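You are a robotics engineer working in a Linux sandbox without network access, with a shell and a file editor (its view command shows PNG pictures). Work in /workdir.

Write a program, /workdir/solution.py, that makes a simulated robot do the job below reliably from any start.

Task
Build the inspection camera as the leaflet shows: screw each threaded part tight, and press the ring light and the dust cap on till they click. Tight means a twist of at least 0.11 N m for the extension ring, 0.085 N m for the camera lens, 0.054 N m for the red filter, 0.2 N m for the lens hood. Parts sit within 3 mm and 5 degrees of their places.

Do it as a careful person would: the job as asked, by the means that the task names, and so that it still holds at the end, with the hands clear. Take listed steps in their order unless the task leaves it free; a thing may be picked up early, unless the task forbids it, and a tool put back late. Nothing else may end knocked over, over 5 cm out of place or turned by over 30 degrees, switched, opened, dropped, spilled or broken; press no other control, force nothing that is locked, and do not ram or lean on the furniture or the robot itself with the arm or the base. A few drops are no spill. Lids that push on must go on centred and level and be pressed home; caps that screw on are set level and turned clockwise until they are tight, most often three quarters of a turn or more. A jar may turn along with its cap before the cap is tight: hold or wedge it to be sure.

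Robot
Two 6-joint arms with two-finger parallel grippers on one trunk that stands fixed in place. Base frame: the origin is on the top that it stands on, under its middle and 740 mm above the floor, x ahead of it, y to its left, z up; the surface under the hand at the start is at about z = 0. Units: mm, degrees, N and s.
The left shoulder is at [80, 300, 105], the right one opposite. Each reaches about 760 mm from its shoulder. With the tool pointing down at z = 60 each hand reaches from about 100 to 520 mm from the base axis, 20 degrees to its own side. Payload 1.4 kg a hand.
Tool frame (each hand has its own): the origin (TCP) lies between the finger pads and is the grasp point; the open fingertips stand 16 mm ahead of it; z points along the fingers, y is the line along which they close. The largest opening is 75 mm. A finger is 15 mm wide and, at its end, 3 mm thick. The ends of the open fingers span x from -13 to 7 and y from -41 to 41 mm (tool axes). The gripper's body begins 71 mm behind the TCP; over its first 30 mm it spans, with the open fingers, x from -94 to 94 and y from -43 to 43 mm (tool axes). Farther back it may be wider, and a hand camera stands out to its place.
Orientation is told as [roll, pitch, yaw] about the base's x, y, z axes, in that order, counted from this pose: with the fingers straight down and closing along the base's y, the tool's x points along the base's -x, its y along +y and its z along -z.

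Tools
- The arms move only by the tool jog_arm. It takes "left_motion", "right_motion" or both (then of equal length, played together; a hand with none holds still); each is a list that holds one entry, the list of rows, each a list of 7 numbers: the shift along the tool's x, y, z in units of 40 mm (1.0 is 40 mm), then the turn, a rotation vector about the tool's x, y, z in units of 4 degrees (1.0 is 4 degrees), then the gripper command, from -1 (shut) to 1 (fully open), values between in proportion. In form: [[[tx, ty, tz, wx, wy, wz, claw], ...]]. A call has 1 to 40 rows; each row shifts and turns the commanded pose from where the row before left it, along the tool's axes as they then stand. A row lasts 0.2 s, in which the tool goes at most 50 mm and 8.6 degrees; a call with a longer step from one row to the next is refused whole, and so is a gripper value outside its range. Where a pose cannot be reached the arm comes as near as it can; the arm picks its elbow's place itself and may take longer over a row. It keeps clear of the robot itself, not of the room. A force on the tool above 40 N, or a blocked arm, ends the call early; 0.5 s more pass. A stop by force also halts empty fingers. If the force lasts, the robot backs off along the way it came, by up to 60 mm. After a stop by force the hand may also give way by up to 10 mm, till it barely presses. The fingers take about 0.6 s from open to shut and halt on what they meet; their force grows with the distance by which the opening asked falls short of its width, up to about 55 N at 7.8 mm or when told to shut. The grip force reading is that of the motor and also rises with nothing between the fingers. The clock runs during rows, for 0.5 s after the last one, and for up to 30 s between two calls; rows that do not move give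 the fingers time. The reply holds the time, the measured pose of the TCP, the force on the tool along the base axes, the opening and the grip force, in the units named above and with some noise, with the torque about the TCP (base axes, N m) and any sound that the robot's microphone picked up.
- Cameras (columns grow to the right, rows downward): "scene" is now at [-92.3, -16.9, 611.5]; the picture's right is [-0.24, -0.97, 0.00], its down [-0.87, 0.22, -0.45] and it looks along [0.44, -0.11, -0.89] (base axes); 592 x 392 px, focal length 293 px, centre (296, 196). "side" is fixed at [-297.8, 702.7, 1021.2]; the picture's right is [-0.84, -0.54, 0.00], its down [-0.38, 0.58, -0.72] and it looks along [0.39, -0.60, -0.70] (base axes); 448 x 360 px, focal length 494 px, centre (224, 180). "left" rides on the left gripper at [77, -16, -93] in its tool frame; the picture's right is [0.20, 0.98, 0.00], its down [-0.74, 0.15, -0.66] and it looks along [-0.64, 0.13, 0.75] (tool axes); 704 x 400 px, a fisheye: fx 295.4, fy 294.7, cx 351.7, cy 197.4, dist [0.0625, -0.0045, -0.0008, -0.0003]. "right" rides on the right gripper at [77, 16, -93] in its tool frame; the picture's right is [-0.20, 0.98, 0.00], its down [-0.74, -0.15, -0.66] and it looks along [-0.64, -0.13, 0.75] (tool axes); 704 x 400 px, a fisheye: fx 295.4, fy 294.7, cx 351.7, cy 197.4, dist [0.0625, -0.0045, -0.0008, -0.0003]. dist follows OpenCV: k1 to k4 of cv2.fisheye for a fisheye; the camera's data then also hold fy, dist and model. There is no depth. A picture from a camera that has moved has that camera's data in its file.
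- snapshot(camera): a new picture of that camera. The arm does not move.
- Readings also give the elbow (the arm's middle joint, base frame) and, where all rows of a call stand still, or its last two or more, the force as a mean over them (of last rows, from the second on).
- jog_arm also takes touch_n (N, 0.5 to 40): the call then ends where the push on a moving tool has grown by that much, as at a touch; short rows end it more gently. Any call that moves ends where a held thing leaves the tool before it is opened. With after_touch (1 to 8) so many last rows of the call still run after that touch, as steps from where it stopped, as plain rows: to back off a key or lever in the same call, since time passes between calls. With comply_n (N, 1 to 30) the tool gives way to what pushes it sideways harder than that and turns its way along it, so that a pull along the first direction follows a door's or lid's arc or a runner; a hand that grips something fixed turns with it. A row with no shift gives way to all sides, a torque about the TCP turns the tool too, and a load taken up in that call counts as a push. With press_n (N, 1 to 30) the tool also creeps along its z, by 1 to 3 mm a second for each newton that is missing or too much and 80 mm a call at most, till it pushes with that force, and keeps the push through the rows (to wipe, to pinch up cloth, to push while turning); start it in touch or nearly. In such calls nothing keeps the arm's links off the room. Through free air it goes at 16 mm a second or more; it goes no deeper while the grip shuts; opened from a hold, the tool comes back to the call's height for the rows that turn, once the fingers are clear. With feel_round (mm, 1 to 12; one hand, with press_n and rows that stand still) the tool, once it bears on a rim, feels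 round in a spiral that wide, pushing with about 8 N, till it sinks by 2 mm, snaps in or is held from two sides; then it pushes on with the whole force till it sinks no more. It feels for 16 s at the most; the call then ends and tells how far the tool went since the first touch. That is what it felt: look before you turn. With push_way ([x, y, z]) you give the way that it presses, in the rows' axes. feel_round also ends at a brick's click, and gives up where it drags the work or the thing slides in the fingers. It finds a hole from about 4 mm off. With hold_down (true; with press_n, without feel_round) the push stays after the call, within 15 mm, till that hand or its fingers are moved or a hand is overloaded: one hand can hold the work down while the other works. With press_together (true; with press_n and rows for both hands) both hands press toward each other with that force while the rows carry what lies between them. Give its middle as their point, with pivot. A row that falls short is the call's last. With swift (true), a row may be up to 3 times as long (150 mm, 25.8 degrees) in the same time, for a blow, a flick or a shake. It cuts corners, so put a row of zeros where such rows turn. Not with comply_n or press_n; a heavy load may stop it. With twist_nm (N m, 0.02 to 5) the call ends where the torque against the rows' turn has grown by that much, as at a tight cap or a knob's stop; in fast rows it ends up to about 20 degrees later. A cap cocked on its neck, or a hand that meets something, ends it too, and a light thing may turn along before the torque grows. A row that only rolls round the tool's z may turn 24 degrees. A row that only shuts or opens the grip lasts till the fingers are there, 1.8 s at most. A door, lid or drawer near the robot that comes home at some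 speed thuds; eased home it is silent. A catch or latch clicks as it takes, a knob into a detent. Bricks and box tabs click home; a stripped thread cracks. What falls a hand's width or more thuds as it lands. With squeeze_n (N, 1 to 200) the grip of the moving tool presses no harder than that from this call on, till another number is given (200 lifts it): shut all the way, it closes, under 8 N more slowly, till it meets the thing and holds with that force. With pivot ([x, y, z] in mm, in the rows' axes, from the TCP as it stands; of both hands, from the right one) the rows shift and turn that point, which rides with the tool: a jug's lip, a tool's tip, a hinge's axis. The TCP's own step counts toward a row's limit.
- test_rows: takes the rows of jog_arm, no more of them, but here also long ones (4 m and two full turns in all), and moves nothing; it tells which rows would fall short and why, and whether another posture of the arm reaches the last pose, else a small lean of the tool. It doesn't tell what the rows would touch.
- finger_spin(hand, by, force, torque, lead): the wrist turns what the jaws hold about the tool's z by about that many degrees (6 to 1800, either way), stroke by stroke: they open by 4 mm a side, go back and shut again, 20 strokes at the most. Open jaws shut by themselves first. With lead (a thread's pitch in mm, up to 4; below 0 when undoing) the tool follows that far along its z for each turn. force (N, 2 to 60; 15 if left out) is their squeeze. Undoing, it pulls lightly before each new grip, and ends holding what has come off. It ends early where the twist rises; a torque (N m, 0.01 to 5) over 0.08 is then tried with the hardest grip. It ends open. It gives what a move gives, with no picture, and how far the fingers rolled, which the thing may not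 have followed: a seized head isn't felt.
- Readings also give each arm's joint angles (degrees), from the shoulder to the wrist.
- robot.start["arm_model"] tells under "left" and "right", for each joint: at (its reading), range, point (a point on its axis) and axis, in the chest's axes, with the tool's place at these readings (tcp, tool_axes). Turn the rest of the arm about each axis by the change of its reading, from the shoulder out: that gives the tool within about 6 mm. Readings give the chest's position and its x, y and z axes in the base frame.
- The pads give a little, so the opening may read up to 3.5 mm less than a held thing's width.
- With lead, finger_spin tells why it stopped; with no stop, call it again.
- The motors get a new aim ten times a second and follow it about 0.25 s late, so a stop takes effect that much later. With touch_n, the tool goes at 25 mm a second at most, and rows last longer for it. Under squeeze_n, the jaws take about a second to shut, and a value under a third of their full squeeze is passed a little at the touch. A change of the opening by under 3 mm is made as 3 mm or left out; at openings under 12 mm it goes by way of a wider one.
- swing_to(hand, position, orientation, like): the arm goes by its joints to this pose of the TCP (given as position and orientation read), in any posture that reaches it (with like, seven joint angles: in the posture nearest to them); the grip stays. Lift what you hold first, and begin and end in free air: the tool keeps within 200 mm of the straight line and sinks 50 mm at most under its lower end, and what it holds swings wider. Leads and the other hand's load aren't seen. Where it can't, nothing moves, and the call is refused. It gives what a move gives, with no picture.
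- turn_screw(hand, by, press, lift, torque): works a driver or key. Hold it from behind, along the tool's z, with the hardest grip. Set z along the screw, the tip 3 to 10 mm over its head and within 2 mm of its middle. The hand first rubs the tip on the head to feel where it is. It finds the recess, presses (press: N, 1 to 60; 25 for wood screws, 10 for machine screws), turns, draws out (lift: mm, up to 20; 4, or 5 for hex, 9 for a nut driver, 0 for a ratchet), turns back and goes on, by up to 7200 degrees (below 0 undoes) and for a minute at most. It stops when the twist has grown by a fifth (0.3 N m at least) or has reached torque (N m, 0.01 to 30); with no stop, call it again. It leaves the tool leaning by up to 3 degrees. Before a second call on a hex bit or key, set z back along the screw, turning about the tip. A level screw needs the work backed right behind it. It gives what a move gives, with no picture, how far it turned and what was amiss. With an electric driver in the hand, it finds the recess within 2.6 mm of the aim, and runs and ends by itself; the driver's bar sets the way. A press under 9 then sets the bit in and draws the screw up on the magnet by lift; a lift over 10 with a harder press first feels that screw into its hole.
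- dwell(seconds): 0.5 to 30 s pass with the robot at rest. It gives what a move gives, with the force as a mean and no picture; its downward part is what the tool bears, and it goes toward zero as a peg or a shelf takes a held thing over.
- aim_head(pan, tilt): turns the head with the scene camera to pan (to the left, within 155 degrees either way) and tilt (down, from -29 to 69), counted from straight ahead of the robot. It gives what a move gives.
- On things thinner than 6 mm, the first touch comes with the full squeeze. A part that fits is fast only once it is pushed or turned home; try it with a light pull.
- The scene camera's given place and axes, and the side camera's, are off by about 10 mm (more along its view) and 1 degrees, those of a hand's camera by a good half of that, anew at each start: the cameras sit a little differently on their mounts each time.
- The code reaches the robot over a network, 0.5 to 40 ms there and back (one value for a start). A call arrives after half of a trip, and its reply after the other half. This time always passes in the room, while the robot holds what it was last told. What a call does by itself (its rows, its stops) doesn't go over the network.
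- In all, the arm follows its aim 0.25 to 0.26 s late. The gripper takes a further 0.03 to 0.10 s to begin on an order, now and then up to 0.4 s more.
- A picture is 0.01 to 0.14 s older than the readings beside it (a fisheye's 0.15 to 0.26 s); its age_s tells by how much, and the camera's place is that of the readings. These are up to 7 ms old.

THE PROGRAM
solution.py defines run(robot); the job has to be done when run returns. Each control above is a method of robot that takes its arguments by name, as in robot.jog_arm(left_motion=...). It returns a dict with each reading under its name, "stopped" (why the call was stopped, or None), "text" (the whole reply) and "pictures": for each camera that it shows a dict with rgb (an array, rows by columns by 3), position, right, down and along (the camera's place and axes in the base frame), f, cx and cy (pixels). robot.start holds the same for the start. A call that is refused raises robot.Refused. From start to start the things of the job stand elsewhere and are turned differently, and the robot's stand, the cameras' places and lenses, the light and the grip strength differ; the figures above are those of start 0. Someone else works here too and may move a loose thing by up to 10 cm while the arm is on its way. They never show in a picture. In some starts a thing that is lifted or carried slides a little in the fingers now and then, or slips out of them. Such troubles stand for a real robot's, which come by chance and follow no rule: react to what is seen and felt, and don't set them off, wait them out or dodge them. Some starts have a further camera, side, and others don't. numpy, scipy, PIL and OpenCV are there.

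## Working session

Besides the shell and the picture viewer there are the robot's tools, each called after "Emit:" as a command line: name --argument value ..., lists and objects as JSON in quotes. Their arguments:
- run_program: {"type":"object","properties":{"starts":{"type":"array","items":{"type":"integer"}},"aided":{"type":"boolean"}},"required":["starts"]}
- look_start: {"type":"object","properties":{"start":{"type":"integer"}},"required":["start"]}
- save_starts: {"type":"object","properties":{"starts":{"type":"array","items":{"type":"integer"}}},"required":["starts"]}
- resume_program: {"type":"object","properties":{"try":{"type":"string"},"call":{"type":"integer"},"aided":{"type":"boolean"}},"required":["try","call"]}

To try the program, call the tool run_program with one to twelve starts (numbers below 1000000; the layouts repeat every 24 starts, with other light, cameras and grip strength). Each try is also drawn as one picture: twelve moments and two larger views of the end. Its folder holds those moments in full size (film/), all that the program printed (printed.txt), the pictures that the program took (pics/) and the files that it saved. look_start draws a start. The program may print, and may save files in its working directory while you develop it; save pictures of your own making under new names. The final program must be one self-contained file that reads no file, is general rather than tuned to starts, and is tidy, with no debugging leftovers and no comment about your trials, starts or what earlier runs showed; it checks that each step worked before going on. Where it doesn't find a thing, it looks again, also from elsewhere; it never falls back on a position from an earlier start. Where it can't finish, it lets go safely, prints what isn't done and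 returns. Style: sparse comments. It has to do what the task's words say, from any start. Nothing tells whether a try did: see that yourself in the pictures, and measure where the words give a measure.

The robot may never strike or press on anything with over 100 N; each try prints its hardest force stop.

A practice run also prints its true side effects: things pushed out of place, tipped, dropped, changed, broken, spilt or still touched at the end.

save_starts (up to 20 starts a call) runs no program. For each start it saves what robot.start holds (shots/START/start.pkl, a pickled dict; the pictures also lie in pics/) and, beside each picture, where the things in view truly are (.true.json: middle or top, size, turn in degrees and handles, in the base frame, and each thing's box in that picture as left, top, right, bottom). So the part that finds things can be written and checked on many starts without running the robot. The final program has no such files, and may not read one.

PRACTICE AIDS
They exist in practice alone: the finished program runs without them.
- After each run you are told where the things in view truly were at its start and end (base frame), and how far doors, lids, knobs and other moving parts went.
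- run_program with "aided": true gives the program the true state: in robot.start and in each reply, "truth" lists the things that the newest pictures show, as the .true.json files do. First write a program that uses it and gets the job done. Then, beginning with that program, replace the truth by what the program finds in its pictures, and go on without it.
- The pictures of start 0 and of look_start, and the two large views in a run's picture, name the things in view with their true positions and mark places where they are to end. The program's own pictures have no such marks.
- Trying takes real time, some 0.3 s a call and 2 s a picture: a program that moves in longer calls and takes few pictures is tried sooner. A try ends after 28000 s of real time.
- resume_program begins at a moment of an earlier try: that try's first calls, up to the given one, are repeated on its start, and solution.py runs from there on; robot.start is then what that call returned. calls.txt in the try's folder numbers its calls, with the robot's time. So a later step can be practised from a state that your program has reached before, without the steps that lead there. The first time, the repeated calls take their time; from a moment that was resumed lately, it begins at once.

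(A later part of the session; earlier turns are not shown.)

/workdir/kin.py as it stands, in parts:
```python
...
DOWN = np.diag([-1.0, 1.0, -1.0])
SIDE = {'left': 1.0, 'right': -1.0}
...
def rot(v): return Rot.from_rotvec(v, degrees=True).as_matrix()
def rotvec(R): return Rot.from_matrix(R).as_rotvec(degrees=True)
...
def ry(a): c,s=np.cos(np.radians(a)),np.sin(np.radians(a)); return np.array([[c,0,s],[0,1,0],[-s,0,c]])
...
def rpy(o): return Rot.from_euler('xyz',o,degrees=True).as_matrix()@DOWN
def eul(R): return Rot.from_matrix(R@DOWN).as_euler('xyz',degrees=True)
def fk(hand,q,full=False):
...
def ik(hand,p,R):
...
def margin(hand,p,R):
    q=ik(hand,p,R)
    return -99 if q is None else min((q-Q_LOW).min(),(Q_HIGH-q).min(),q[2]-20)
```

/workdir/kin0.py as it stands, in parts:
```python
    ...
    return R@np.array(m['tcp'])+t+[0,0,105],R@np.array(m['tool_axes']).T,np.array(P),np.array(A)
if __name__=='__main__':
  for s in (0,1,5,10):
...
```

```bash
cd /workdir && cat > dev1.py <<'E'
import cv2,pickle
class Rec:
    def __init__(s,robot):
        s._r=robot;s.start=robot.start;s.Refused=robot.Refused;s.log=[];s.tag='';s.arms=[]
    def __getattr__(s,n):
        f=getattr(s._r,n)
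        def g(**k):
            r=f(**k)
            s.log.append(dict(call=n,args=k,tag=s.tag,cmd={a.n:(a.p.copy(),a.R.copy()) for a in s.arms},r=r))
            return r
        return g
    def save(s):
        pickle.dump(dict(start=s.start,log=s.log),open('log.pkl','wb'))
def six(q): return np.array(q,float)[[0,1,3,4,5,6]]
class Arm:
    def __init__(s,robot,name):
        st=robot.start
        s.r=robot;s.n=name;s.last=st;robot.arms.append(s)
        s.p=np.array(st[name+'_position'],float);s.R=rpy(st[name+'_orientation']);s.g=1.
    @property
    def q(s): return six(s.last[s.n+'_joint angles'])
    @property
    def pos(s): return np.array(s.last[s.n+'_position'],float)
    @property
    def ori(s): return rpy(s.last[s.n+'_orientation'])
    def swing(s,p,R):
        q=ik(s.n,p,R);s.p=np.array(p,float);s.R=R
        s.last=s.r.swing_to(hand=s.n,position=[float(x) for x in p],orientation=[float(x) for x in eul(R)],like=[float(x) for x in np.insert(q,2,0)])
    def rows(s,p,R,step=45,ang=8,g=None,n=1):
        p=np.array(p,float)
        rv=rotvec(s.R.T@R)
        n=int(max(n,np.ceil(np.linalg.norm(p-s.p)/step),np.ceil(np.linalg.norm(rv)/ang)))
        if g is not None: s.g=g
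        d=(p-s.p)/n; out=[]; Rc=s.R
        for i in range(n):
            out.append([*(Rc.T@d/40),*(rv/n/4),s.g]); Rc=Rc@rot(rv/n)
            if margin(s.n,s.p+d*(i+1),Rc)<0: print('UNREACHABLE',s.p+d*(i+1),ik(s.n,s.p+d*(i+1),Rc))
        s.p=p;s.R=R
        return [[float(x) for x in r] for r in out]
    def jog(s,rows,**k):
        s.last=s.r.jog_arm(**{s.n+'_motion':[rows]},**k); return s.last
    def go(s,p,R=None,step=45,g=None,hold=0,n=1,ang=8,**k):
        rows=s.rows(p,s.R if R is None else R,step,ang,g=g,n=n)+[[0,0,0,0,0,0,s.g]]*hold
        return s.jog(rows,**k)
    def show(s,tag=''):
        l=s.last;n=s.n
        qc=ik(n,s.p,s.R)
        extra={k:v for k,v in l.items() if k not in STD and not k.startswith(('left_','right_')) and 'allow a turn' not in k}
        print(len(s.r.log),tag,n[0],'t',l['time'],'cmd',np.round(s.p,1),'pos',l[n+'_position'],l[n+'_orientation'],'F',l[n+'_ft_force'],l[n+'_ft_torque'],'op',l[n+'_opening'],l[n+'_gripper_force'],'dq',np.round(qc-s.q,2) if qc is not None else None,l['stopped'] or '',extra or '')
STD=('stopped','text','time','chest position','chest axes','head pan, tilt','truth','pictures','arm_model')
np.set_printoptions(precision=2,suppress=True,linewidth=200)
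def run(robot):
    rec=Rec(robot)
    try: main(rec)
    finally: rec.save()
E
cat > e1.py <<'E'
def main(robot):
    L=Arm(robot,'left');R=Arm(robot,'right')
    L.swing([300,200,130],DOWN);L.show('swing')
    L.go(L.p,hold=3);L.show('hold')
    L.last=robot.dwell(seconds=3);L.show('dwell')
    q0=ik('left',L.p,L.R)
    for j in range(6):
        for d in (4,0,-4,0):
            q=q0.copy();q[j]+=d
            L.go(*fk('left',q),n=4,hold=3);L.show(f'j{j} {d}')
    for k in range(10):
        L.go(L.p+[1.5,0,0],hold=2);L.show('x')
    for k in range(10):
        L.go(L.p+[-1.5,0,0],hold=2);L.show('-x')
    # dither
    for amp,n in((2.5,10),(2.5,20),(1.5,12)):
        L.go([330,180,100],DOWN)
        rows=L.rows([300,200,130],DOWN)
        for k in range(n):
            rows+=L.rows(*fk('left',q0+np.array([1,1,-1,1,1,1])*amp*(-1)**k*(1-k/n)))
        rows+=L.rows([300,200,130],DOWN)+[[0,0,0,0,0,0,1]]*3
        L.jog(rows);L.show('dither')
    L.go([300,100,100],rpy([0,0,0]));L.show()
    R.swing([300,-90,150],rpy([0,-45,90]));R.show()
    robot.snapshot(camera='right')
    L.go([300,100,100],rpy([0,0,-90]));L.show()
    robot.snapshot(camera='right')
    robot.snapshot(camera='left')
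    robot.snapshot(camera='scene')
E
cat kin.py dev1.py e1.py > solution.py
```

```text
(no output)
```

Emit:
run_program --starts '[1]' --aided true

```text
start 1: the program ran to its end; ended at 96 s after 60 calls; force stops 0; side effects: none; picture: runs/004_start1/film.png
truly, at the start (base frame, mm): camera body middle [252.0, 6.0, 24.0], turned -109.0 degrees; diffuser ring middle [368.0, -150.0, 6.0], turned 34.0 degrees; extension ring middle [173.0, 75.0, 8.0], turned -133.0 degrees; camera lens middle [377.0, -34.0, 19.0], turned 10.0 degrees; red filter middle [260.0, 250.0, 6.0], turned -70.0 degrees; ring light middle [256.0, 96.0, 29.0], turned -53.0 degrees; lens hood middle [256.0, -167.0, 11.0], turned -143.0 degrees; dust cap middle [388.0, 105.0, 10.0], turned -41.0 degrees; leaflet middle [564.0, -11.0, 133.0], turned -88.0 degrees
truly, at the end (base frame, mm): camera body middle [252.0, 6.0, 24.0], turned -109.0 degrees; diffuser ring middle [368.0, -150.0, 6.0], turned 34.0 degrees; extension ring middle [173.0, 75.0, 8.0], turned -133.0 degrees; camera lens middle [377.0, -34.0, 19.0], turned 10.0 degrees; red filter middle [260.0, 250.0, 6.0], turned -70.0 degrees; ring light middle [256.0, 96.0, 29.0], turned -53.0 degrees; lens hood middle [256.0, -167.0, 11.0], turned -143.0 degrees; dust cap middle [388.0, 105.0, 10.0], turned -41.0 degrees; leaflet middle [564.0, -11.0, 133.0], turned -88.0 degrees
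23  0.47 -0.4   0.84  1.    0.47]  
40 -x l t 66.7 cmd [310.5 200.  130. ] pos [312.3, 196.0, 130.6] [-1.3, -0.6, -0.7] F [-1.3, 0.6, -0.4] [-0.05, -0.03, -0.06] op 75.0 0.1 dq [-0.14  0.15  0.06  0.79  1.    0.46]  
41 -x l t 67.8 cmd [309. 200. 130.] pos [312.2, 195.5, 130.6] [-1.3, -0.6, -0.7] F [0.4, -0.5, 0.4] [-0.02, -0.01, -0.04] op 75.0 0.1 dq [-0.16 -0.16  0.42  0.74  1.    0.54]  
42 -x l t 69.0 cmd [307.5 200.  130. ] pos [312.1, 195.8, 130.6] [-1.3, -0.6, -0.7] F [0.0, -0.3, 0.4] [-0.03, -0.04, 0.01] op 75.0 0.1 dq [-0.07 -0.37  0.68  0.69  1.    0.63]  
43 -x l t 70.1 cmd [306. 200. 130.] pos [311.4, 195.7, 130.3] [-1.2, -0.5, -0.7] F [1.3, -0.4, 0.2] [-0.03, -0.01, 0.0] op 75.0 0.1 dq [ 0.03 -0.68  0.93  0.65  1.    0.73]  
44 -x l t 71.2 cmd [304.5 200.  130. ] pos [310.1, 195.8, 129.3] [-1.1, -0.2, -0.8] F [2.0, -0.1, 0.3] [-0.01, 0.04, -0.06] op 75.0 0.0 dq [ 0.02 -0.99  0.98  0.61  1.    0.82]  
45 -x l t 72.3 cmd [303. 200. 130.] pos [308.5, 196.3, 127.8] [-1.0, 0.1, -0.8] F [2.1, -0.3, 0.5] [-0.06, 0.0, -0.05] op 75.0 0.1 dq [ 0.11 -1.3   0.93  0.47  1.    0.91]  
46 -x l t 73.5 cmd [301.5 200.  130. ] pos [306.6, 196.4, 127.1] [-0.9, 0.4, -0.8] F [1.5, -0.2, 1.0] [-0.04, 0.03, -0.05] op 75.0 0.1 dq [ 0.1  -1.51  0.88  0.43  1.    0.9 ]  
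47 -x l t 74.6 cmd [300. 200. 130.] pos [304.9, 196.6, 127.2] [-0.9, 0.4, -0.8] F [2.7, 0.2, 0.2] [-0.05, 0.03, 0.0] op 75.0 0.1 dq [ 0.1  -1.42  0.83  0.39  1.    1.  ]  
49 dither l t 79.2 cmd [300. 200. 130.] pos [301.8, 198.8, 126.5] [-0.1, 0.4, 0.3] F [0.0, -0.2, -0.1] [0.01, -0.02, -0.01] op 75.0 0.0 dq [-0.   -0.72  0.03  0.39  0.2  -0.3 ]  
51 dither l t 85.9 cmd [300. 200. 130.] pos [300.7, 199.6, 127.3] [0.1, 0.2, 0.2] F [0.7, 0.1, -0.5] [-0.01, 0.0, 0.01] op 75.0 0.1 dq [-0.   -0.42 -0.17  0.39  0.   -0.2 ]  
53 dither l t 90.9 cmd [300. 200. 130.] pos [304.0, 197.4, 126.2] [0.0, -0.1, 0.4] F [0.9, 0.1, -0.1] [-0.02, -0.02, -0.01] op 75.0 0.0 dq [-0.1  -0.92  0.13  0.89  0.   -0.6 ]  
54  l t 92.1 cmd [300. 100. 100.] pos [292.5, 106.7, 99.6] [0.5, 1.0, -1.8] F [-1.7, 0.8, -0.9] [0.09, 0.0, -0.02] op 75.0 0.0 dq [ 0.05  0.97 -1.51 -0.56  0.1   1.85]  
55  r t 93.2 cmd [300. -90. 150.] pos [295.1, -99.5, 146.3] [5.0, -41.6, 82.8] F [1.6, -0.7, 0.1] [-0.05, 0.09, -0.01] op 75.0 0.1 dq [ 0.23 -0.5   0.97 -3.06 -2.36 -3.65]  
57  l t 96.2 cmd [300. 100. 100.] pos [299.1, 101.8, 95.1] [-1.4, 1.3, -87.1] F [1.0, -1.3, 0.2] [0.05, -0.01, 0.03] op 75.0 0.1 dq [ 0.47 -1.76  0.85 -0.99  0.2  -2.43]
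```

```bash
cd /workdir && head -39 runs/004_start1/printed.txt | sed 's/cmd.*pos/pos/; s/op 7.*dq/dq/'; python3 -c "
import cv2,numpy as np,glob
f=sorted(glob.glob('runs/004_start1/pics/0[56]*.png'));print(f)
ims=[cv2.resize(cv2.imread(k),(704,400))[::-1,::-1] for k in f]
m=np.vstack([np.hstack(ims[i*2:i*2+2]) for i in range(2)])
cv2.imwrite('v/a.png',cv2.resize(m,None,fx=1.35,fy=1.35,interpolation=cv2.INTER_CUBIC))"
```

```text
1 swing l t 1.0 pos [299.7, 199.3, 133.7] [-1.0, 0.6, -2.5] F [1.7, 0.1, 0.9] [-0.01, 0.03, -0.02] dq [ 0.1  -0.42  1.13 -0.91  1.2   2.6 ]  
2 hold l t 2.3 pos [298.6, 197.8, 132.5] [-0.8, 0.8, -0.9] F [1.7, 0.4, 2.0] [-0.02, 0.02, 0.0] dq [-0.1  -0.42  0.83 -0.91  1.    0.8 ]  
3 dwell l t 5.8 pos [298.4, 197.9, 132.3] [-0.7, 0.8, -0.9] F [1.1, 0.4, 0.8] [-0.03, 0.02, 0.02] dq [-0.1  -0.32  0.83 -0.91  0.9   0.8 ]  
4 j0 4 l t 7.8 pos [291.0, 183.3, 131.1] [-0.7, 1.1, -4.3] F [1.3, -0.3, 2.1] [-0.02, 0.08, 0.01] dq [ 0.4  -0.42  0.53 -0.91  1.    0.7 ]  
5 j0 0 l t 9.7 pos [297.2, 198.2, 131.0] [-0.7, 1.1, -1.0] F [0.6, -0.9, 0.6] [-0.05, 0.06, 0.0] dq [-0.1  -0.32  0.43 -0.91  1.    0.8 ]  
6 j0 -4 l t 11.6 pos [303.2, 214.3, 131.2] [-0.6, 1.1, 2.8] F [0.3, -1.0, 0.9] [-0.01, -0.01, -0.01] dq [-0.3  -0.32  0.33 -0.91  0.9   0.9 ]  
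7 j0 0 l t 13.6 pos [298.4, 201.2, 131.0] [-0.6, 1.1, -0.2] F [1.3, -0.2, 0.4] [-0.01, 0.05, -0.07] dq [ 0.6  -0.32  0.43 -0.91  1.    0.8 ]  
8 j1 4 l t 15.5 pos [298.3, 199.7, 118.2] [0.3, 4.0, -0.4] F [-1.0, 0.0, -0.6] [-0.02, -0.01, -0.01] dq [ 0.4   0.78  0.23 -0.81  1.    0.8 ]  
9 j1 0 l t 17.4 pos [297.8, 199.2, 127.6] [-0.3, 1.8, -0.5] F [1.6, -0.7, 0.0] [-0.03, 0.02, -0.02] dq [ 0.2  -1.12  0.43 -0.91  0.9   0.6 ]  
10 j1 -4 l t 19.3 pos [296.2, 200.1, 145.4] [-1.7, -2.1, -0.5] F [1.1, -1.4, 1.4] [0.02, 0.05, -0.03] dq [ 0.2  -1.02  0.53 -0.91  0.9   0.6 ]  
11 j1 0 l t 21.3 pos [296.9, 199.8, 136.0] [-1.0, -0.1, -0.5] F [-2.1, 0.0, 1.4] [-0.03, 0.04, 0.0] dq [ 0.2   0.98  0.33 -0.81  0.9   0.7 ]  
12 j2 4 l t 23.2 pos [282.0, 204.6, 122.8] [0.2, 3.5, -0.4] F [-1.5, 0.7, 0.5] [-0.05, 0.01, -0.01] dq [ 0.2   0.98  0.63 -0.91  1.    0.6 ]  
13 j2 0 l t 25.1 pos [292.1, 201.7, 130.5] [-0.5, 1.2, -0.4] F [-1.8, 1.2, -1.0] [-0.03, 0.04, -0.03] dq [ 0.2   0.78 -0.97 -0.81  0.9   0.7 ]  
14 j2 -4 l t 27.0 pos [308.2, 196.0, 146.0] [-1.8, -2.8, -0.5] F [-2.2, 2.0, -1.6] [-0.03, 0.02, -0.03] dq [ 0.2   0.78 -0.87 -0.71  0.8   0.7 ]  
15 j2 0 l t 29.0 pos [298.6, 199.0, 136.5] [-1.1, -0.4, -0.5] F [0.3, 0.0, 0.2] [-0.06, 0.02, -0.02] dq [ 0.2   0.78  0.73 -0.81  0.9   0.6 ]  
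16 j3 4 l t 30.9 pos [290.8, 201.5, 137.4] [-0.4, 1.6, -0.4] F [0.0, 0.1, 0.8] [-0.03, 0.02, 0.0] dq [0.2  0.68 0.63 1.29 0.9  0.6 ]  
17 j3 0 l t 32.8 pos [298.0, 199.4, 136.1] [-1.0, -0.1, -0.4] F [0.7, 0.2, 0.6] [0.0, 0.03, 0.01] dq [ 0.2   0.68  0.63 -0.91  0.9   0.6 ]  
18 j3 -4 l t 34.7 pos [313.7, 194.0, 133.6] [-2.1, -3.8, -0.4] F [0.0, 0.1, 0.9] [0.0, 0.04, -0.04] dq [ 0.2   0.68  0.63 -1.01  0.8   0.6 ]  
19 j3 0 l t 36.7 pos [306.0, 196.5, 134.4] [-1.6, -2.0, -0.4] F [0.3, -0.5, -0.1] [-0.04, 0.01, -0.03] dq [0.2  0.68 0.63 1.09 0.9  0.6 ]  
20 j4 4 l t 38.6 pos [308.8, 206.7, 133.5] [2.0, -3.0, -0.5] F [0.6, 1.1, 1.0] [-0.02, 0.02, 0.0] dq [0.1  0.58 0.53 0.99 1.2  0.6 ]  
21 j4 0 l t 40.5 pos [307.1, 202.0, 133.6] [0.3, -2.3, -0.4] F [0.3, 0.1, 1.1] [0.01, -0.05, 0.0] dq [ 0.2   0.58  0.53  0.99 -1.1   0.6 ]  
22 j4 -4 l t 42.5 pos [303.3, 191.6, 134.6] [-3.3, -1.0, -0.5] F [-0.6, 0.1, -0.7] [0.03, -0.04, -0.05] dq [ 0.2   0.58  0.53  0.99 -1.2   0.6 ]  
23 j4 0 l t 44.4 pos [304.4, 196.3, 134.2] [-1.7, -1.5, -0.4] F [0.3, 0.1, 0.2] [-0.03, 0.0, -0.07] dq [0.2  0.58 0.53 0.89 1.1  0.6 ]  
24 j5 4 l t 46.3 pos [304.4, 193.4, 133.8] [-1.8, -1.4, 3.2] F [0.1, -0.4, -0.2] [-0.02, 0.06, -0.04] dq [0.1  0.58 0.53 0.89 1.1  0.9 ]  
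25 j5 0 l t 48.2 pos [304.3, 195.3, 133.8] [-1.7, -1.4, 1.1] F [0.0, -0.3, -0.1] [-0.03, -0.02, -0.02] dq [ 0.2   0.58  0.43  0.89  1.1  -0.9 ]  
26 j5 -4 l t 50.1 pos [304.4, 198.5, 133.6] [-1.6, -1.5, -3.1] F [0.7, -0.6, 0.0] [-0.03, -0.02, 0.01] dq [ 0.2   0.58  0.43  0.89  1.1  -0.8 ]  
27 j5 0 l t 52.1 pos [304.3, 196.7, 133.6] [-1.6, -1.4, -1.0] F [0.3, 0.4, -0.1] [-0.06, 0.01, -0.02] dq [0.1  0.58 0.43 0.89 1.1  1.1 ]  
28 x l t 53.2 pos [304.3, 196.7, 133.4] [-1.6, -1.4, -0.9] F [0.6, 1.1, 0.5] [-0.05, -0.01, -0.06] dq [0.   0.79 0.08 0.93 1.1  1.  ]  
29 x l t 54.3 pos [304.2, 196.9, 132.8] [-1.5, -1.2, -0.9] F [-2.1, 0.5, -0.6] [-0.03, -0.01, -0.03] dq [-0.09  1.   -0.27  0.97  1.1   0.91]  
30 x l t 55.5 pos [304.4, 197.6, 131.6] [-1.4, -0.9, -0.8] F [-0.7, 0.0, -0.7] [-0.06, -0.01, -0.04] dq [ 0.02  1.01 -0.62  1.01  1.    0.82]  
31 x l t 56.6 pos [304.8, 197.8, 130.3] [-1.3, -0.7, -0.8] F [-1.4, 0.1, -0.5] [-0.02, -0.04, 0.01] dq [ 0.03  1.02 -0.97  1.05  1.    0.73]  
32 x l t 57.7 pos [306.3, 197.7, 129.8] [-1.3, -0.5, -0.7] F [-1.7, 1.2, -0.5] [-0.03, -0.02, -0.01] dq [-0.07  0.83 -1.02  0.99  1.    0.63]  
33 x l t 58.8 pos [307.4, 197.2, 130.1] [-1.3, -0.6, -0.7] F [-1.3, -0.3, -1.5] [-0.04, -0.03, -0.03] dq [-0.16  0.94 -0.98  0.94  1.    0.54]  
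34 x l t 60.0 pos [308.4, 197.1, 129.6] [-1.2, -0.4, -0.7] F [-2.7, -0.3, -0.7] [-0.03, -0.04, -0.01] dq [-0.14  0.85 -1.04  0.99  1.    0.56]  
35 x l t 61.1 pos [309.6, 196.8, 130.0] [-1.2, -0.5, -0.7] F [-1.7, 1.2, -0.7] [-0.04, -0.02, 0.03] dq [-0.23  1.07 -1.1   0.94  1.    0.47]  
36 x l t 62.2 pos [310.1, 196.6, 129.7] [-1.2, -0.4, -0.7] F [-1.9, 0.3, -0.4] [-0.07, -0.03, -0.04] dq [-0.32  1.08 -1.27  0.99  1.    0.38]  
37 x l t 63.3 pos [312.2, 196.3, 130.3] [-1.2, -0.5, -0.7] F [-2.4, 0.5, -0.5] [-0.03, 0.01, 0.02] dq [-0.41  1.09 -1.13  0.94  1.    0.29]  
38 -x l t 64.5 pos [312.3, 196.2, 130.4] [-1.3, -0.6, -0.7] F [-2.5, 1.1, -0.6] [-0.08, -0.01, -0.03] dq [-0.32  0.78 -0.77  0.89  1.    0.38]  
39 -x l t 65.6 pos [312.4, 196.2, 130.5] [-1.3, -0.6, -0.6] F [-1.6, 0.5, -0.5] [-0.04, 0.0, 0.0] dq [-0.23  0.47 -0.4   0.84  1.    0.47]  
[]Traceback (most recent call last):
  File "<string>", line 5, in <module>
    m=np.vstack([np.hstack(ims[i*2:i*2+2]) for i in range(2)])
                 ~~~~~~~~~^^^^^^^^^^^^^^^^
    return _nx.concatenate(arrs, 1, dtype=dtype, casting=casting)
           ~~~~~~~~~~~~~~~^^^^^^^^^^^^^^^^^^^^^^^^^^^^^^^^^^^^^^^
ValueError: need at least one array to concatenate
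```

View /workdir/v/a.png

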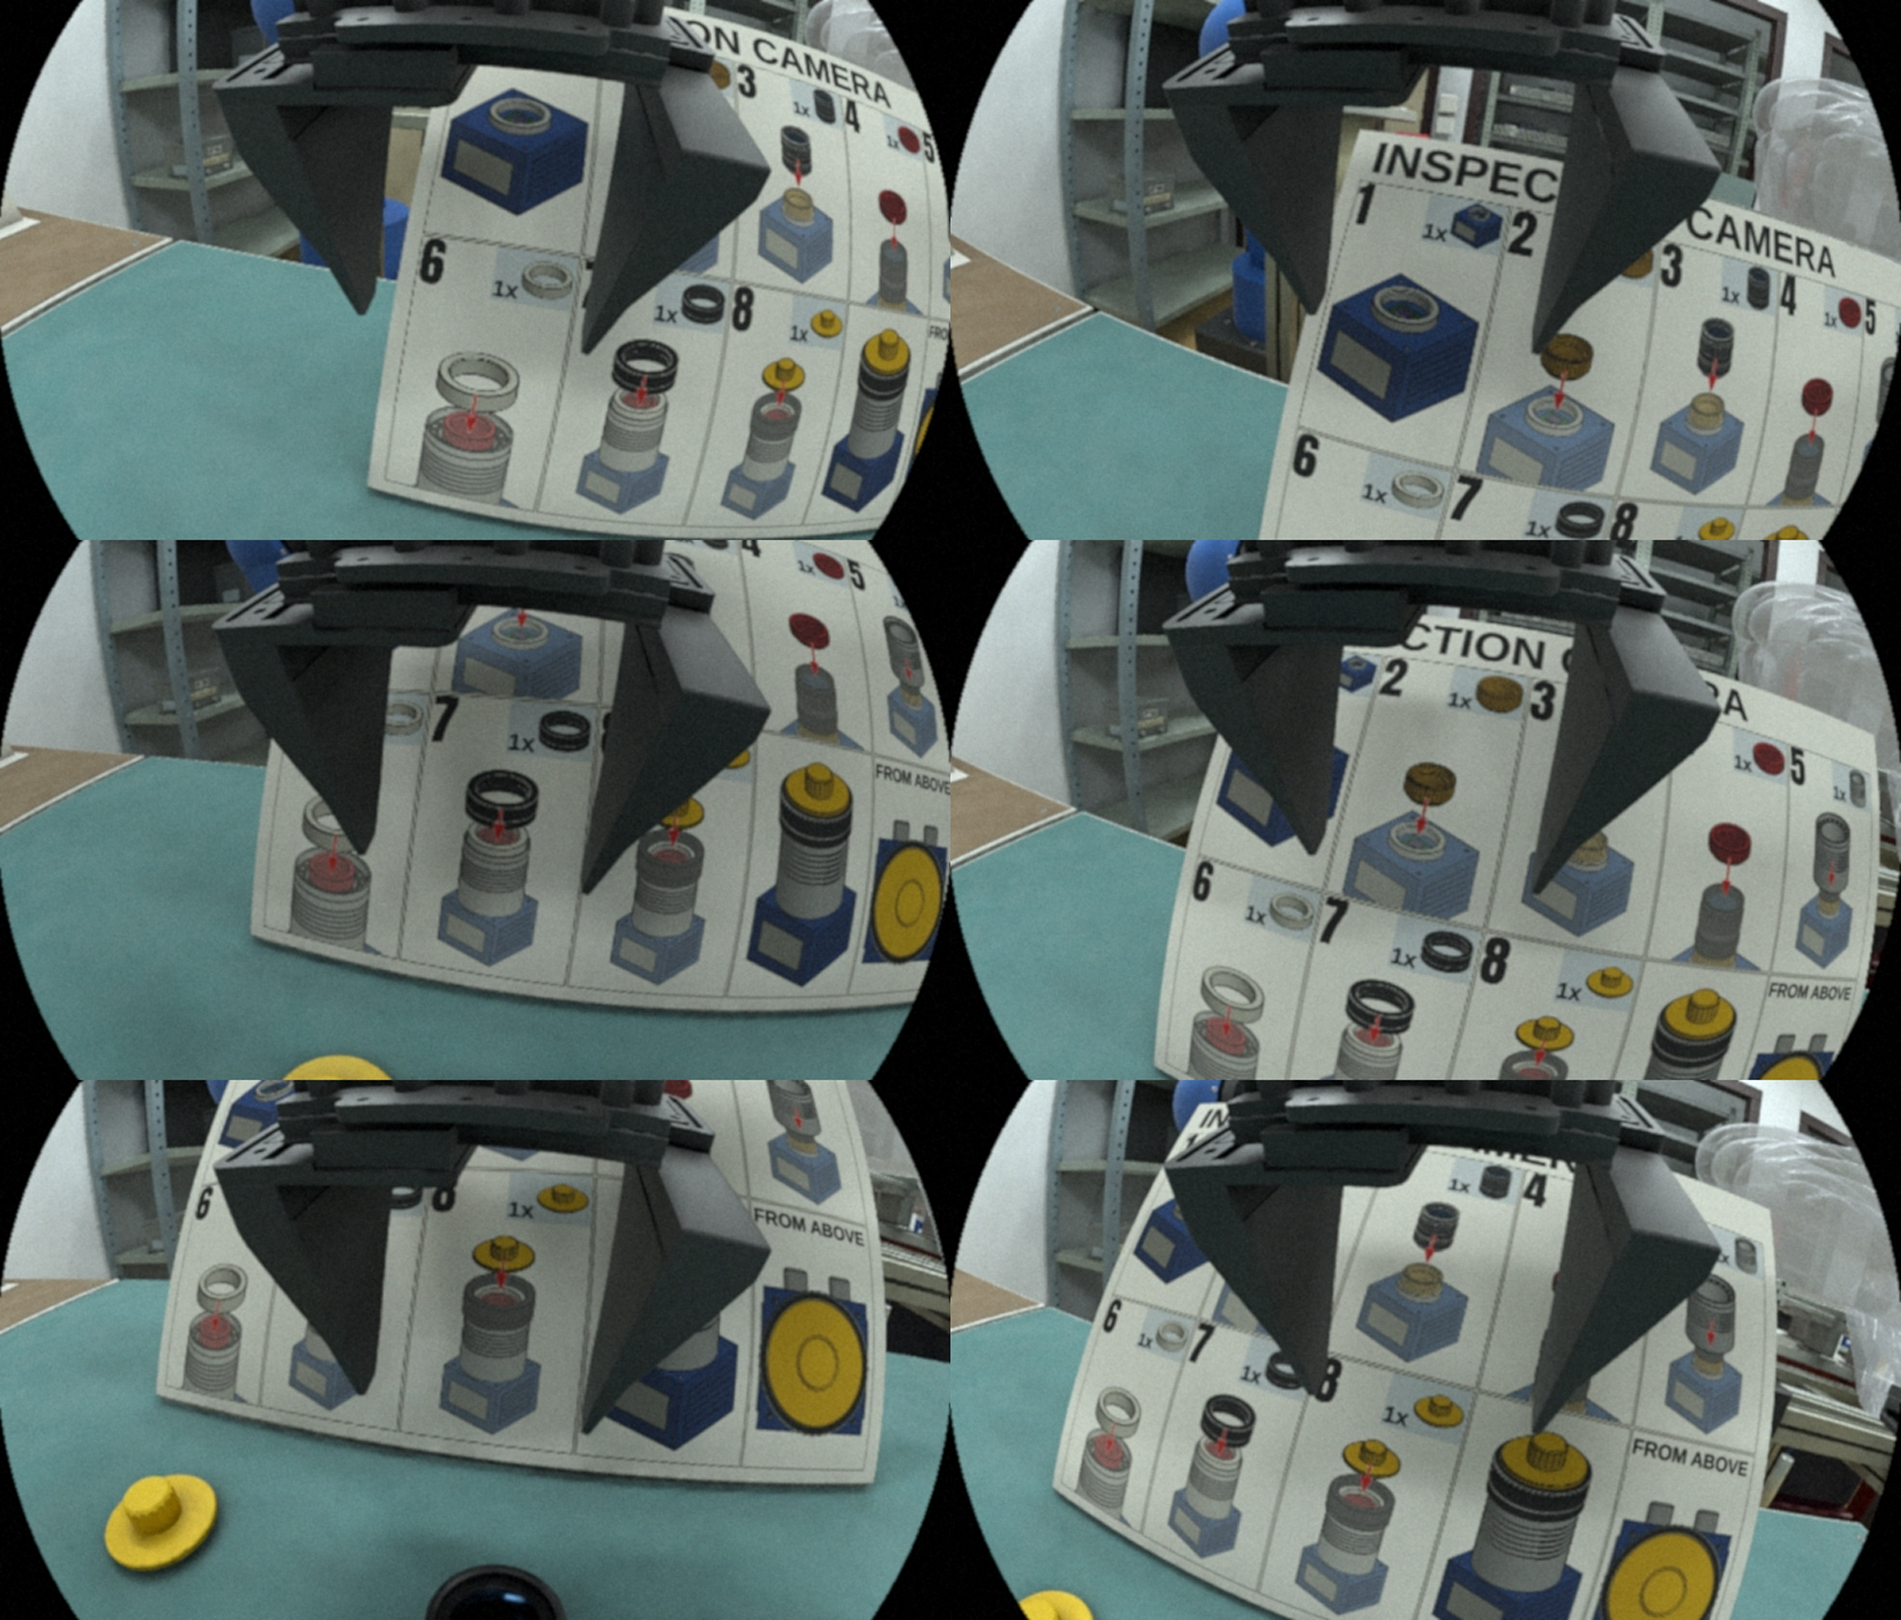

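```bash
cd /workdir && ls runs/004_start1 runs/004_start1/pics; cat > mont.py <<'E'
import sys,pickle,glob,cv2,numpy as np
def load(run):
    f=glob.glob(f'/workdir/runs/{int(run):03d}_*/**/log.pkl',recursive=True)[0]
    return pickle.load(open(f,'rb'))
def pics(run):
    d=load(run);out=[]
    for i,e in enumerate(d['log']):
        for c,p in e['r'].get('pictures',{}).items():
            p=dict(p,cam=c,i=i+1,tag=e['tag'],truth=e['r'].get('truth'))
            if 'png' in p: p['rgb']=cv2.imdecode(p['png'],1)
            out.append(p)
    return out
def montage(ims,cols=2,scale=1,name='v/a.png',labels=None):
    h=max(i.shape[0] for i in ims);w=max(i.shape[1] for i in ims)
    rows=-(-len(ims)//cols);m=np.zeros((rows*h,cols*w,3),np.uint8)
    for k,i in enumerate(ims): m[k//cols*h:k//cols*h+i.shape[0],k%cols*w:k%cols*w+i.shape[1]]=i
    m=cv2.resize(m,None,fx=scale,fy=scale,interpolation=cv2.INTER_CUBIC)
    for k,l in enumerate(labels or []): cv2.putText(m,str(l),(int(k%cols*w*scale)+3,int(k//cols*h*scale)+13),0,.45,(255,255,0),1)
    cv2.imwrite('/workdir/'+name,m[...,::-1])
if __name__=='__main__':
    P=pics(sys.argv[1]);sel=eval(sys.argv[2]) if len(sys.argv)>2 and sys.argv[2]!='all' else range(len(P))
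    cols=int(sys.argv[3]) if len(sys.argv)>3 else 2;sc=float(sys.argv[4]) if len(sys.argv)>4 else 1
    crop=eval('np.s_['+sys.argv[5]+']') if len(sys.argv)>5 else np.s_[:,:]
    sel=[k for k in sel if k<len(P)]
    print(len(P))
    montage([P[k]['rgb'][crop] for k in sel],cols,sc,labels=[f"{k} c{P[k]['i']} {P[k]['cam']} {P[k]['tag']}" for k in sel])
E
rm v/a.png; python3 mont.py 4
```

```text
runs/004_start1:
calls.txt
film
film.png
log.pkl
pics
printed.txt
solution.py

runs/004_start1/pics:
000_left.json
000_left.png
000_right.json
000_right.png
000_scene.json
000_scene.png
000_side.json
000_side.png
072_right.json
072_right.png
075_right.json
075_right.png
076_left.json
076_left.png
077_scene.json
077_scene.png
4
```

View /workdir/v/a.png

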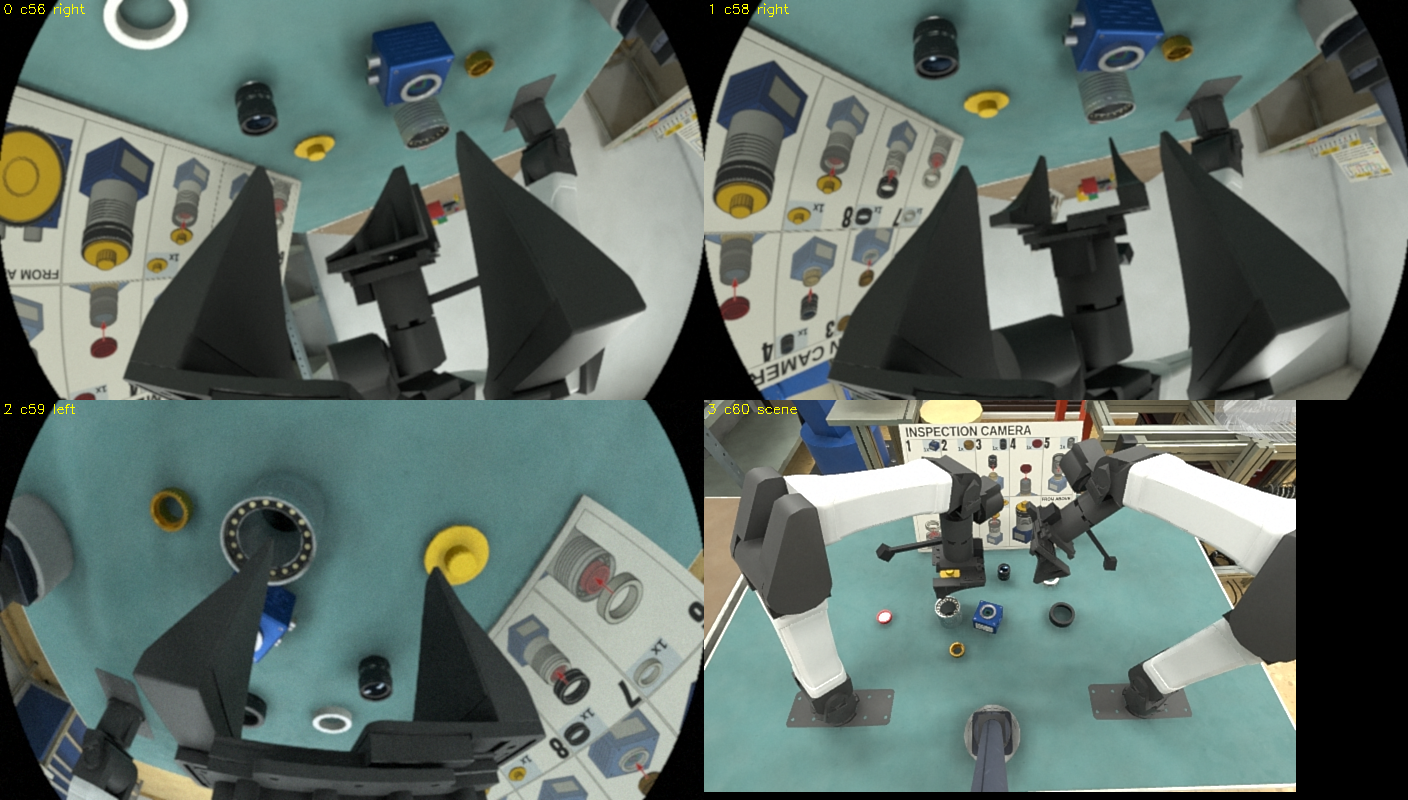

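```bash
cd /workdir && python3 -c "
from mont import *
P=pics(4)
f=lambda im:(255*(im/255.)**.6).astype(np.uint8)
montage([f(P[0]['rgb'][150:400,290:540][::-1,::-1]),f(P[1]['rgb'][120:370,260:510][::-1,::-1]),P[3]['rgb'][20:270,165:415],P[2]['rgb'][20:270,120:370]],2,2.4)"
```

```text
(no output)
```

View /workdir/v/a.png

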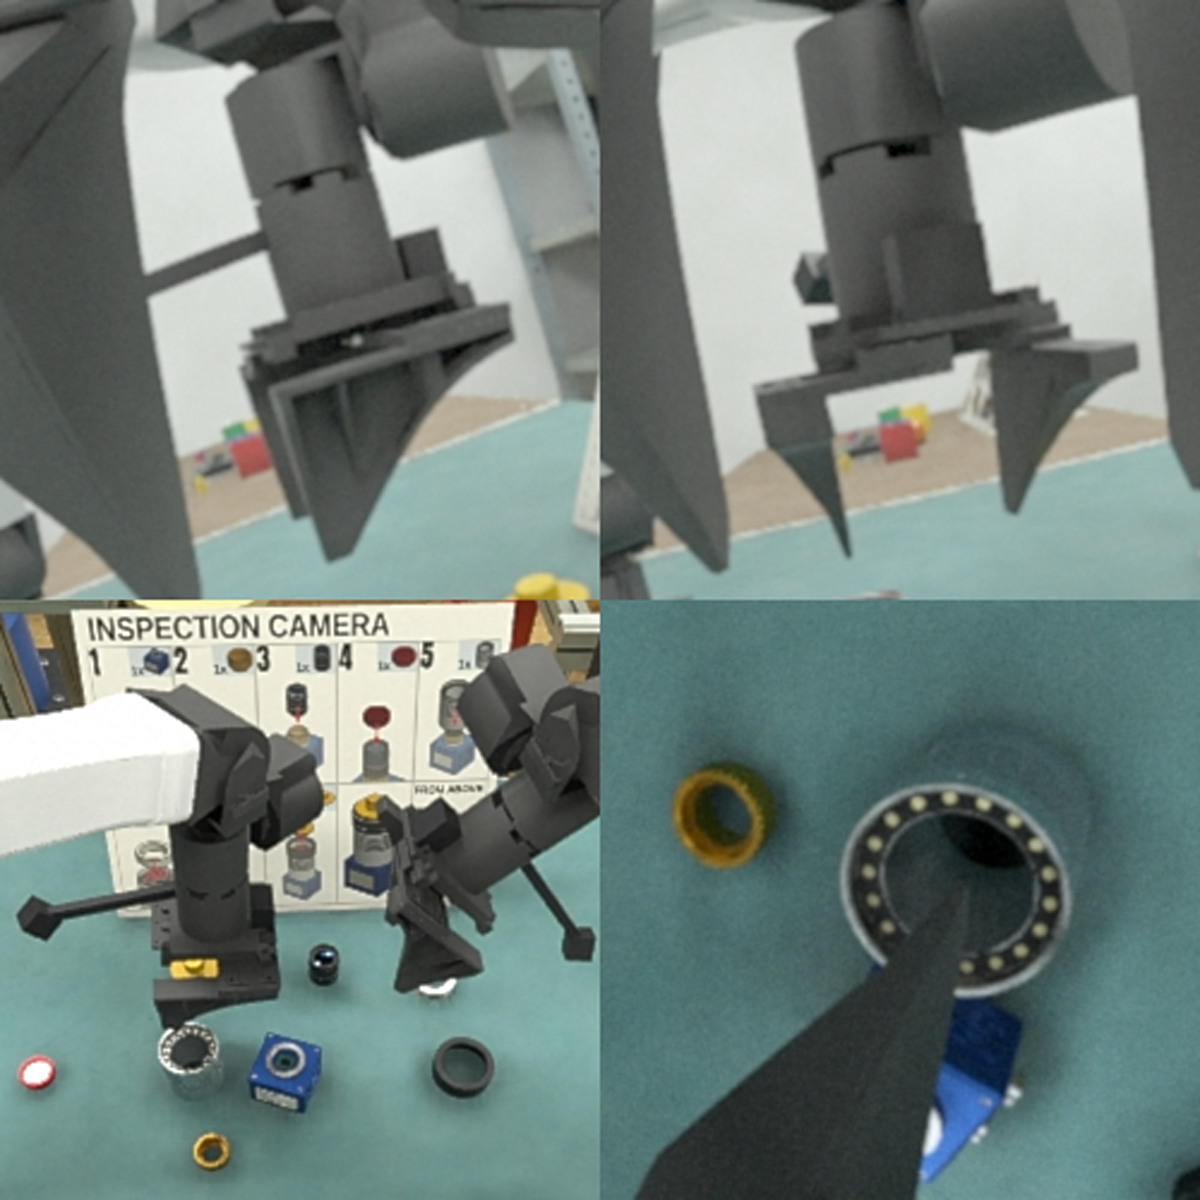

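```bash
cd /workdir && cat > dev2.py <<'E'
BAND=np.array([0.4,1.0,0.85,1.1,1.1,0.85])
def tr(a,name):
    for t in a.last.get('truth') or []:
        if t['name']==name: return t
def qmeas(a):
    q=ik(a.n,a.pos,a.ori)
    return a.q if q is None else (a.q+q)/2
def place(a,p,R,g=None,tol=0.7,tries=4,verbose=True):
    qt=ik(a.n,p,R)
    for k in range(tries):
        e=qt-qmeas(a)
        qc=qt+BAND*np.sign(e)*(np.abs(e)>0.08)
        rows=a.rows(*fk(a.n,qc),step=25,ang=6,g=g)
        rows+=[[0,0,0,0,0,0,a.g]]*4
        rows+=a.rows(p,R)
        a.jog(rows)
        if verbose: print('   place',k,'e0',e,'e1',qt-qmeas(a),a.pos-p)
        if np.linalg.norm(a.pos-p)<tol: break
E
cat > e2.py <<'E'
def main(robot):
    L=Arm(robot,'left');R=Arm(robot,'right')
    T={t['name']:t for t in robot.start['truth']}
    for name,h in (('extension ring',22),('camera lens',34),('red filter',21),('ring light',50),('dust cap',26),('diffuser ring',21),('lens hood',24),('camera body',40)):
        c=np.array(T[name]['centre'])
        a,b=(L,R) if c[1]>-50 else (R,L)
        s=SIDE[a.n]
        robot.tag=name
        b.swing([280,-330*s,140],DOWN)
        az=np.degrees(np.arctan2(c[1]-300*s,c[0]-60))
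        if name=='camera body': az=-109
        Rr=rpy([0,0,az])
        a.swing([c[0],c[1],110 if name!='camera lens' else 80],Rr) if margin(a.n,[c[0],c[1],110],Rr)>0 else None
        if margin(a.n,[c[0],c[1],110],Rr)<=0:
            a,b=b,a;s=-s
            b.swing([280,-330*s,140],DOWN)
            az=np.degrees(np.arctan2(c[1]-300*s,c[0]-60));Rr=rpy([0,0,az])
            a.swing([c[0],c[1],85],Rr)
        place(a,np.array([c[0],c[1],2*c[2]+35]),Rr,tries=2)
        robot.snapshot(camera=a.n)
        place(a,np.array([c[0],c[1],h]),Rr);a.show(name)
        robot.snapshot(camera=a.n)
        a.go(a.p,g=-1,hold=5,squeeze_n=15);a.show('shut');print(tr(a,name))
        a.go(a.p+[0,0,50]);a.show('up');print(tr(a,name))
        a.swing([250,20*s,150],rpy([0,0,-20*s]));a.go(a.p,hold=3);a.show('show');print(tr(a,name))
        robot.snapshot(camera=a.n)
        tgt=np.array([250,20*s,150-h+c[2]*.5])
        for pitch,dist in ((-50,70),(-75,70)):
            Rb=rpy([0,pitch,50*s])
            if name=='camera body': dist=90
            cam=tgt-Rb@ry(-12)@[0,0,dist+60]
            pb=cam-Rb@[77,16*s,-93]
            print(pb,margin(b.n,pb,Rb))
            try:
                b.swing(pb-Rb@[0,0,60],Rb);b.go(pb,hold=4);b.show('view')
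                robot.snapshot(camera=b.n)
                b.go(pb-Rb@[0,0,60])
            except robot.Refused as e: print(e)
        b.swing([280,-330*s,140],DOWN)
        a.swing([c[0],c[1],h+55],Rr)
        place(a,np.array([c[0],c[1],h]),Rr,tries=2,verbose=False)
        a.go(a.p,g=1,hold=3);a.go([c[0],c[1],85+(h>45)*30]);print(tr(a,name))
        a.swing([250,150*s,150],Rr)
E
cat kin.py dev1.py dev2.py e2.py > solution.py
```

```text
(no output)
```

Emit:
run_program --starts '[1]' --aided true

```text
start 1: the program ran to its end; ended at 285 s after 219 calls; force stops 0; side effects: none; picture: runs/005_start1/film.png
truly, at the start (base frame, mm): camera body middle [252.0, 6.0, 24.0], turned -109.0 degrees; diffuser ring middle [368.0, -150.0, 6.0], turned 34.0 degrees; extension ring middle [173.0, 75.0, 8.0], turned -133.0 degrees; camera lens middle [377.0, -34.0, 19.0], turned 10.0 degrees; red filter middle [260.0, 250.0, 6.0], turned -70.0 degrees; ring light middle [256.0, 96.0, 29.0], turned -53.0 degrees; lens hood middle [256.0, -167.0, 11.0], turned -143.0 degrees; dust cap middle [388.0, 105.0, 10.0], turned -41.0 degrees; leaflet middle [564.0, -11.0, 133.0], turned -88.0 degrees
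truly, at the end (base frame, mm): camera body middle [255.0, 11.0, 24.0], turned -106.0 degrees; diffuser ring middle [368.0, -157.0, 6.0], turned 35.0 degrees; extension ring middle [178.0, 89.0, 8.0], turned -136.0 degrees; camera lens middle [376.0, -47.0, 19.0], turned 7.0 degrees; red filter middle [257.0, 256.0, 6.0], turned -70.0 degrees; ring light middle [260.0, 105.0, 29.0], turned -53.0 degrees; lens hood middle [284.0, -81.0, 11.0], turned -141.0 degrees; dust cap middle [392.0, 111.0, 10.0], turned -40.0 degrees; leaflet middle [564.0, -11.0, 133.0], turned -88.0 degrees
 5.01 -6.09 -0.38 -1.89] e1 [-0.02  0.17 -0.52 -0.02 -0.26 -0.22] [-0.9  2.3 -0.9]
   place 1 e0 [-0.02  0.17 -0.52 -0.02 -0.26 -0.22] e1 [-0.01  0.16 -0.49  0.04 -0.18 -0.11] [-0.7  1.9 -0.8]
   place 0 e0 [-0.01  1.79  7.07 -9.15 -0.18 -0.11] e1 [-0.01  0.31 -0.38 -0.01 -0.21 -0.06] [-0.4  1.7  0.5]
   place 1 e0 [-0.01  0.31 -0.38 -0.01 -0.21 -0.06] e1 [-0.09  0.31 -0.36 -0.03 -0.21 -0.09] [-0.7  1.5  0.6]
   place 2 e0 [-0.09  0.31 -0.36 -0.03 -0.21 -0.09] e1 [-0.09  0.29 -0.34 -0.03 -0.21 -0.09] [-0.6  1.4  0.6]
   place 3 e0 [-0.09  0.29 -0.34 -0.03 -0.21 -0.09] e1 [-0.17  0.28 -0.27 -0.04 -0.21 -0.07] [-0.9  1.   0.6]
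191 camera body l t 261.4 cmd [252.   6.  40.] pos [251.1, 7.0, 40.6] [0.1, 0.2, -109.1] F [-0.9, 0.9, -0.7] [0.02, -0.01, 0.01] op 75.0 0.1 dq [-0.2   0.29 -0.26 -0.04 -0.2  -0.1 ]  
193 shut l t 264.6 cmd [252.   6.  40.] pos [250.6, 7.9, 40.7] [-0.2, 0.2, -109.0] F [-0.6, 1.2, 0.7] [0.04, -0.11, -0.01] op 56.8 15.5 dq [-0.1   0.29 -0.26 -0.34  0.   -0.1 ]  
{'name': 'camera body', 'centre': [255.0, 5.0, 24.0], 'size': [56.0, 65.0, 48.0], 'yaw': -109.0, 'tilt': 0, 'foot_top_z': [0.0, 48.0]}
194 up l t 265.5 cmd [252.   6.  90.] pos [254.5, 0.5, 75.4] [0.2, -0.2, -109.0] F [-0.5, 1.8, -4.6] [0.01, -0.02, -0.03] op 56.3 12.1 dq [ 0.   -1.36 -1.33  2.99  0.    0.  ]  
{'name': 'camera body', 'centre': [260.0, -2.0, 56.0], 'size': [56.0, 65.0, 48.0], 'yaw': -107.0, 'tilt': 4, 'foot_top_z': [30.0, 83.0]}
196 show l t 268.1 cmd [250.  20. 150.] pos [252.5, 18.5, 134.4] [0.6, 1.0, -20.9] F [-0.1, 0.9, -4.0] [0.01, 0.06, -0.01] op 56.1 11.8 dq [ 0.1  -1.4  -1.82  2.03  0.    1.  ]  
{'name': 'camera body', 'centre': [271.0, 26.0, 114.0], 'size': [56.0, 65.0, 48.0], 'yaw': -19.0, 'tilt': 4, 'foot_top_z': [88.0, 141.0]}
[254.73   0.75 191.63] 56.80174309681573
199 view r t 270.3 cmd [254.7   0.7 191.6] pos [229.6, -27.5, 221.1] [-0.6, -49.4, 51.4] F [-0.5, 0.5, 1.1] [-0.05, 0.04, 0.04] op 75.0 0.2 dq [ -1.63   6.47   2.84 -10.1   -0.63  -0.19]  {'right hand out of reach, approached as far as the arm can': 'row 1 (row 1: the arm would meet the other arm; short by 11.0 mm and 0.0 degrees)'}
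[236.52 -20.95 180.16] 27.36393232837426
203 view r t 274.2 cmd [236.5 -21.  180.2] pos [234.1, -22.9, 175.8] [1.2, -73.7, 48.3] F [-0.5, -0.3, 0.8] [-0.04, 0.05, -0.06] op 75.0 0.1 dq [-0.37  0.06  0.14 -1.56 -0.65 -0.93]  
{'name': 'camera body', 'centre': [255.0, 11.0, 24.0], 'size': [56.0, 65.0, 48.0], 'yaw': -106.0, 'tilt': 0, 'foot_top_z': [0.0, 48.0]}
```

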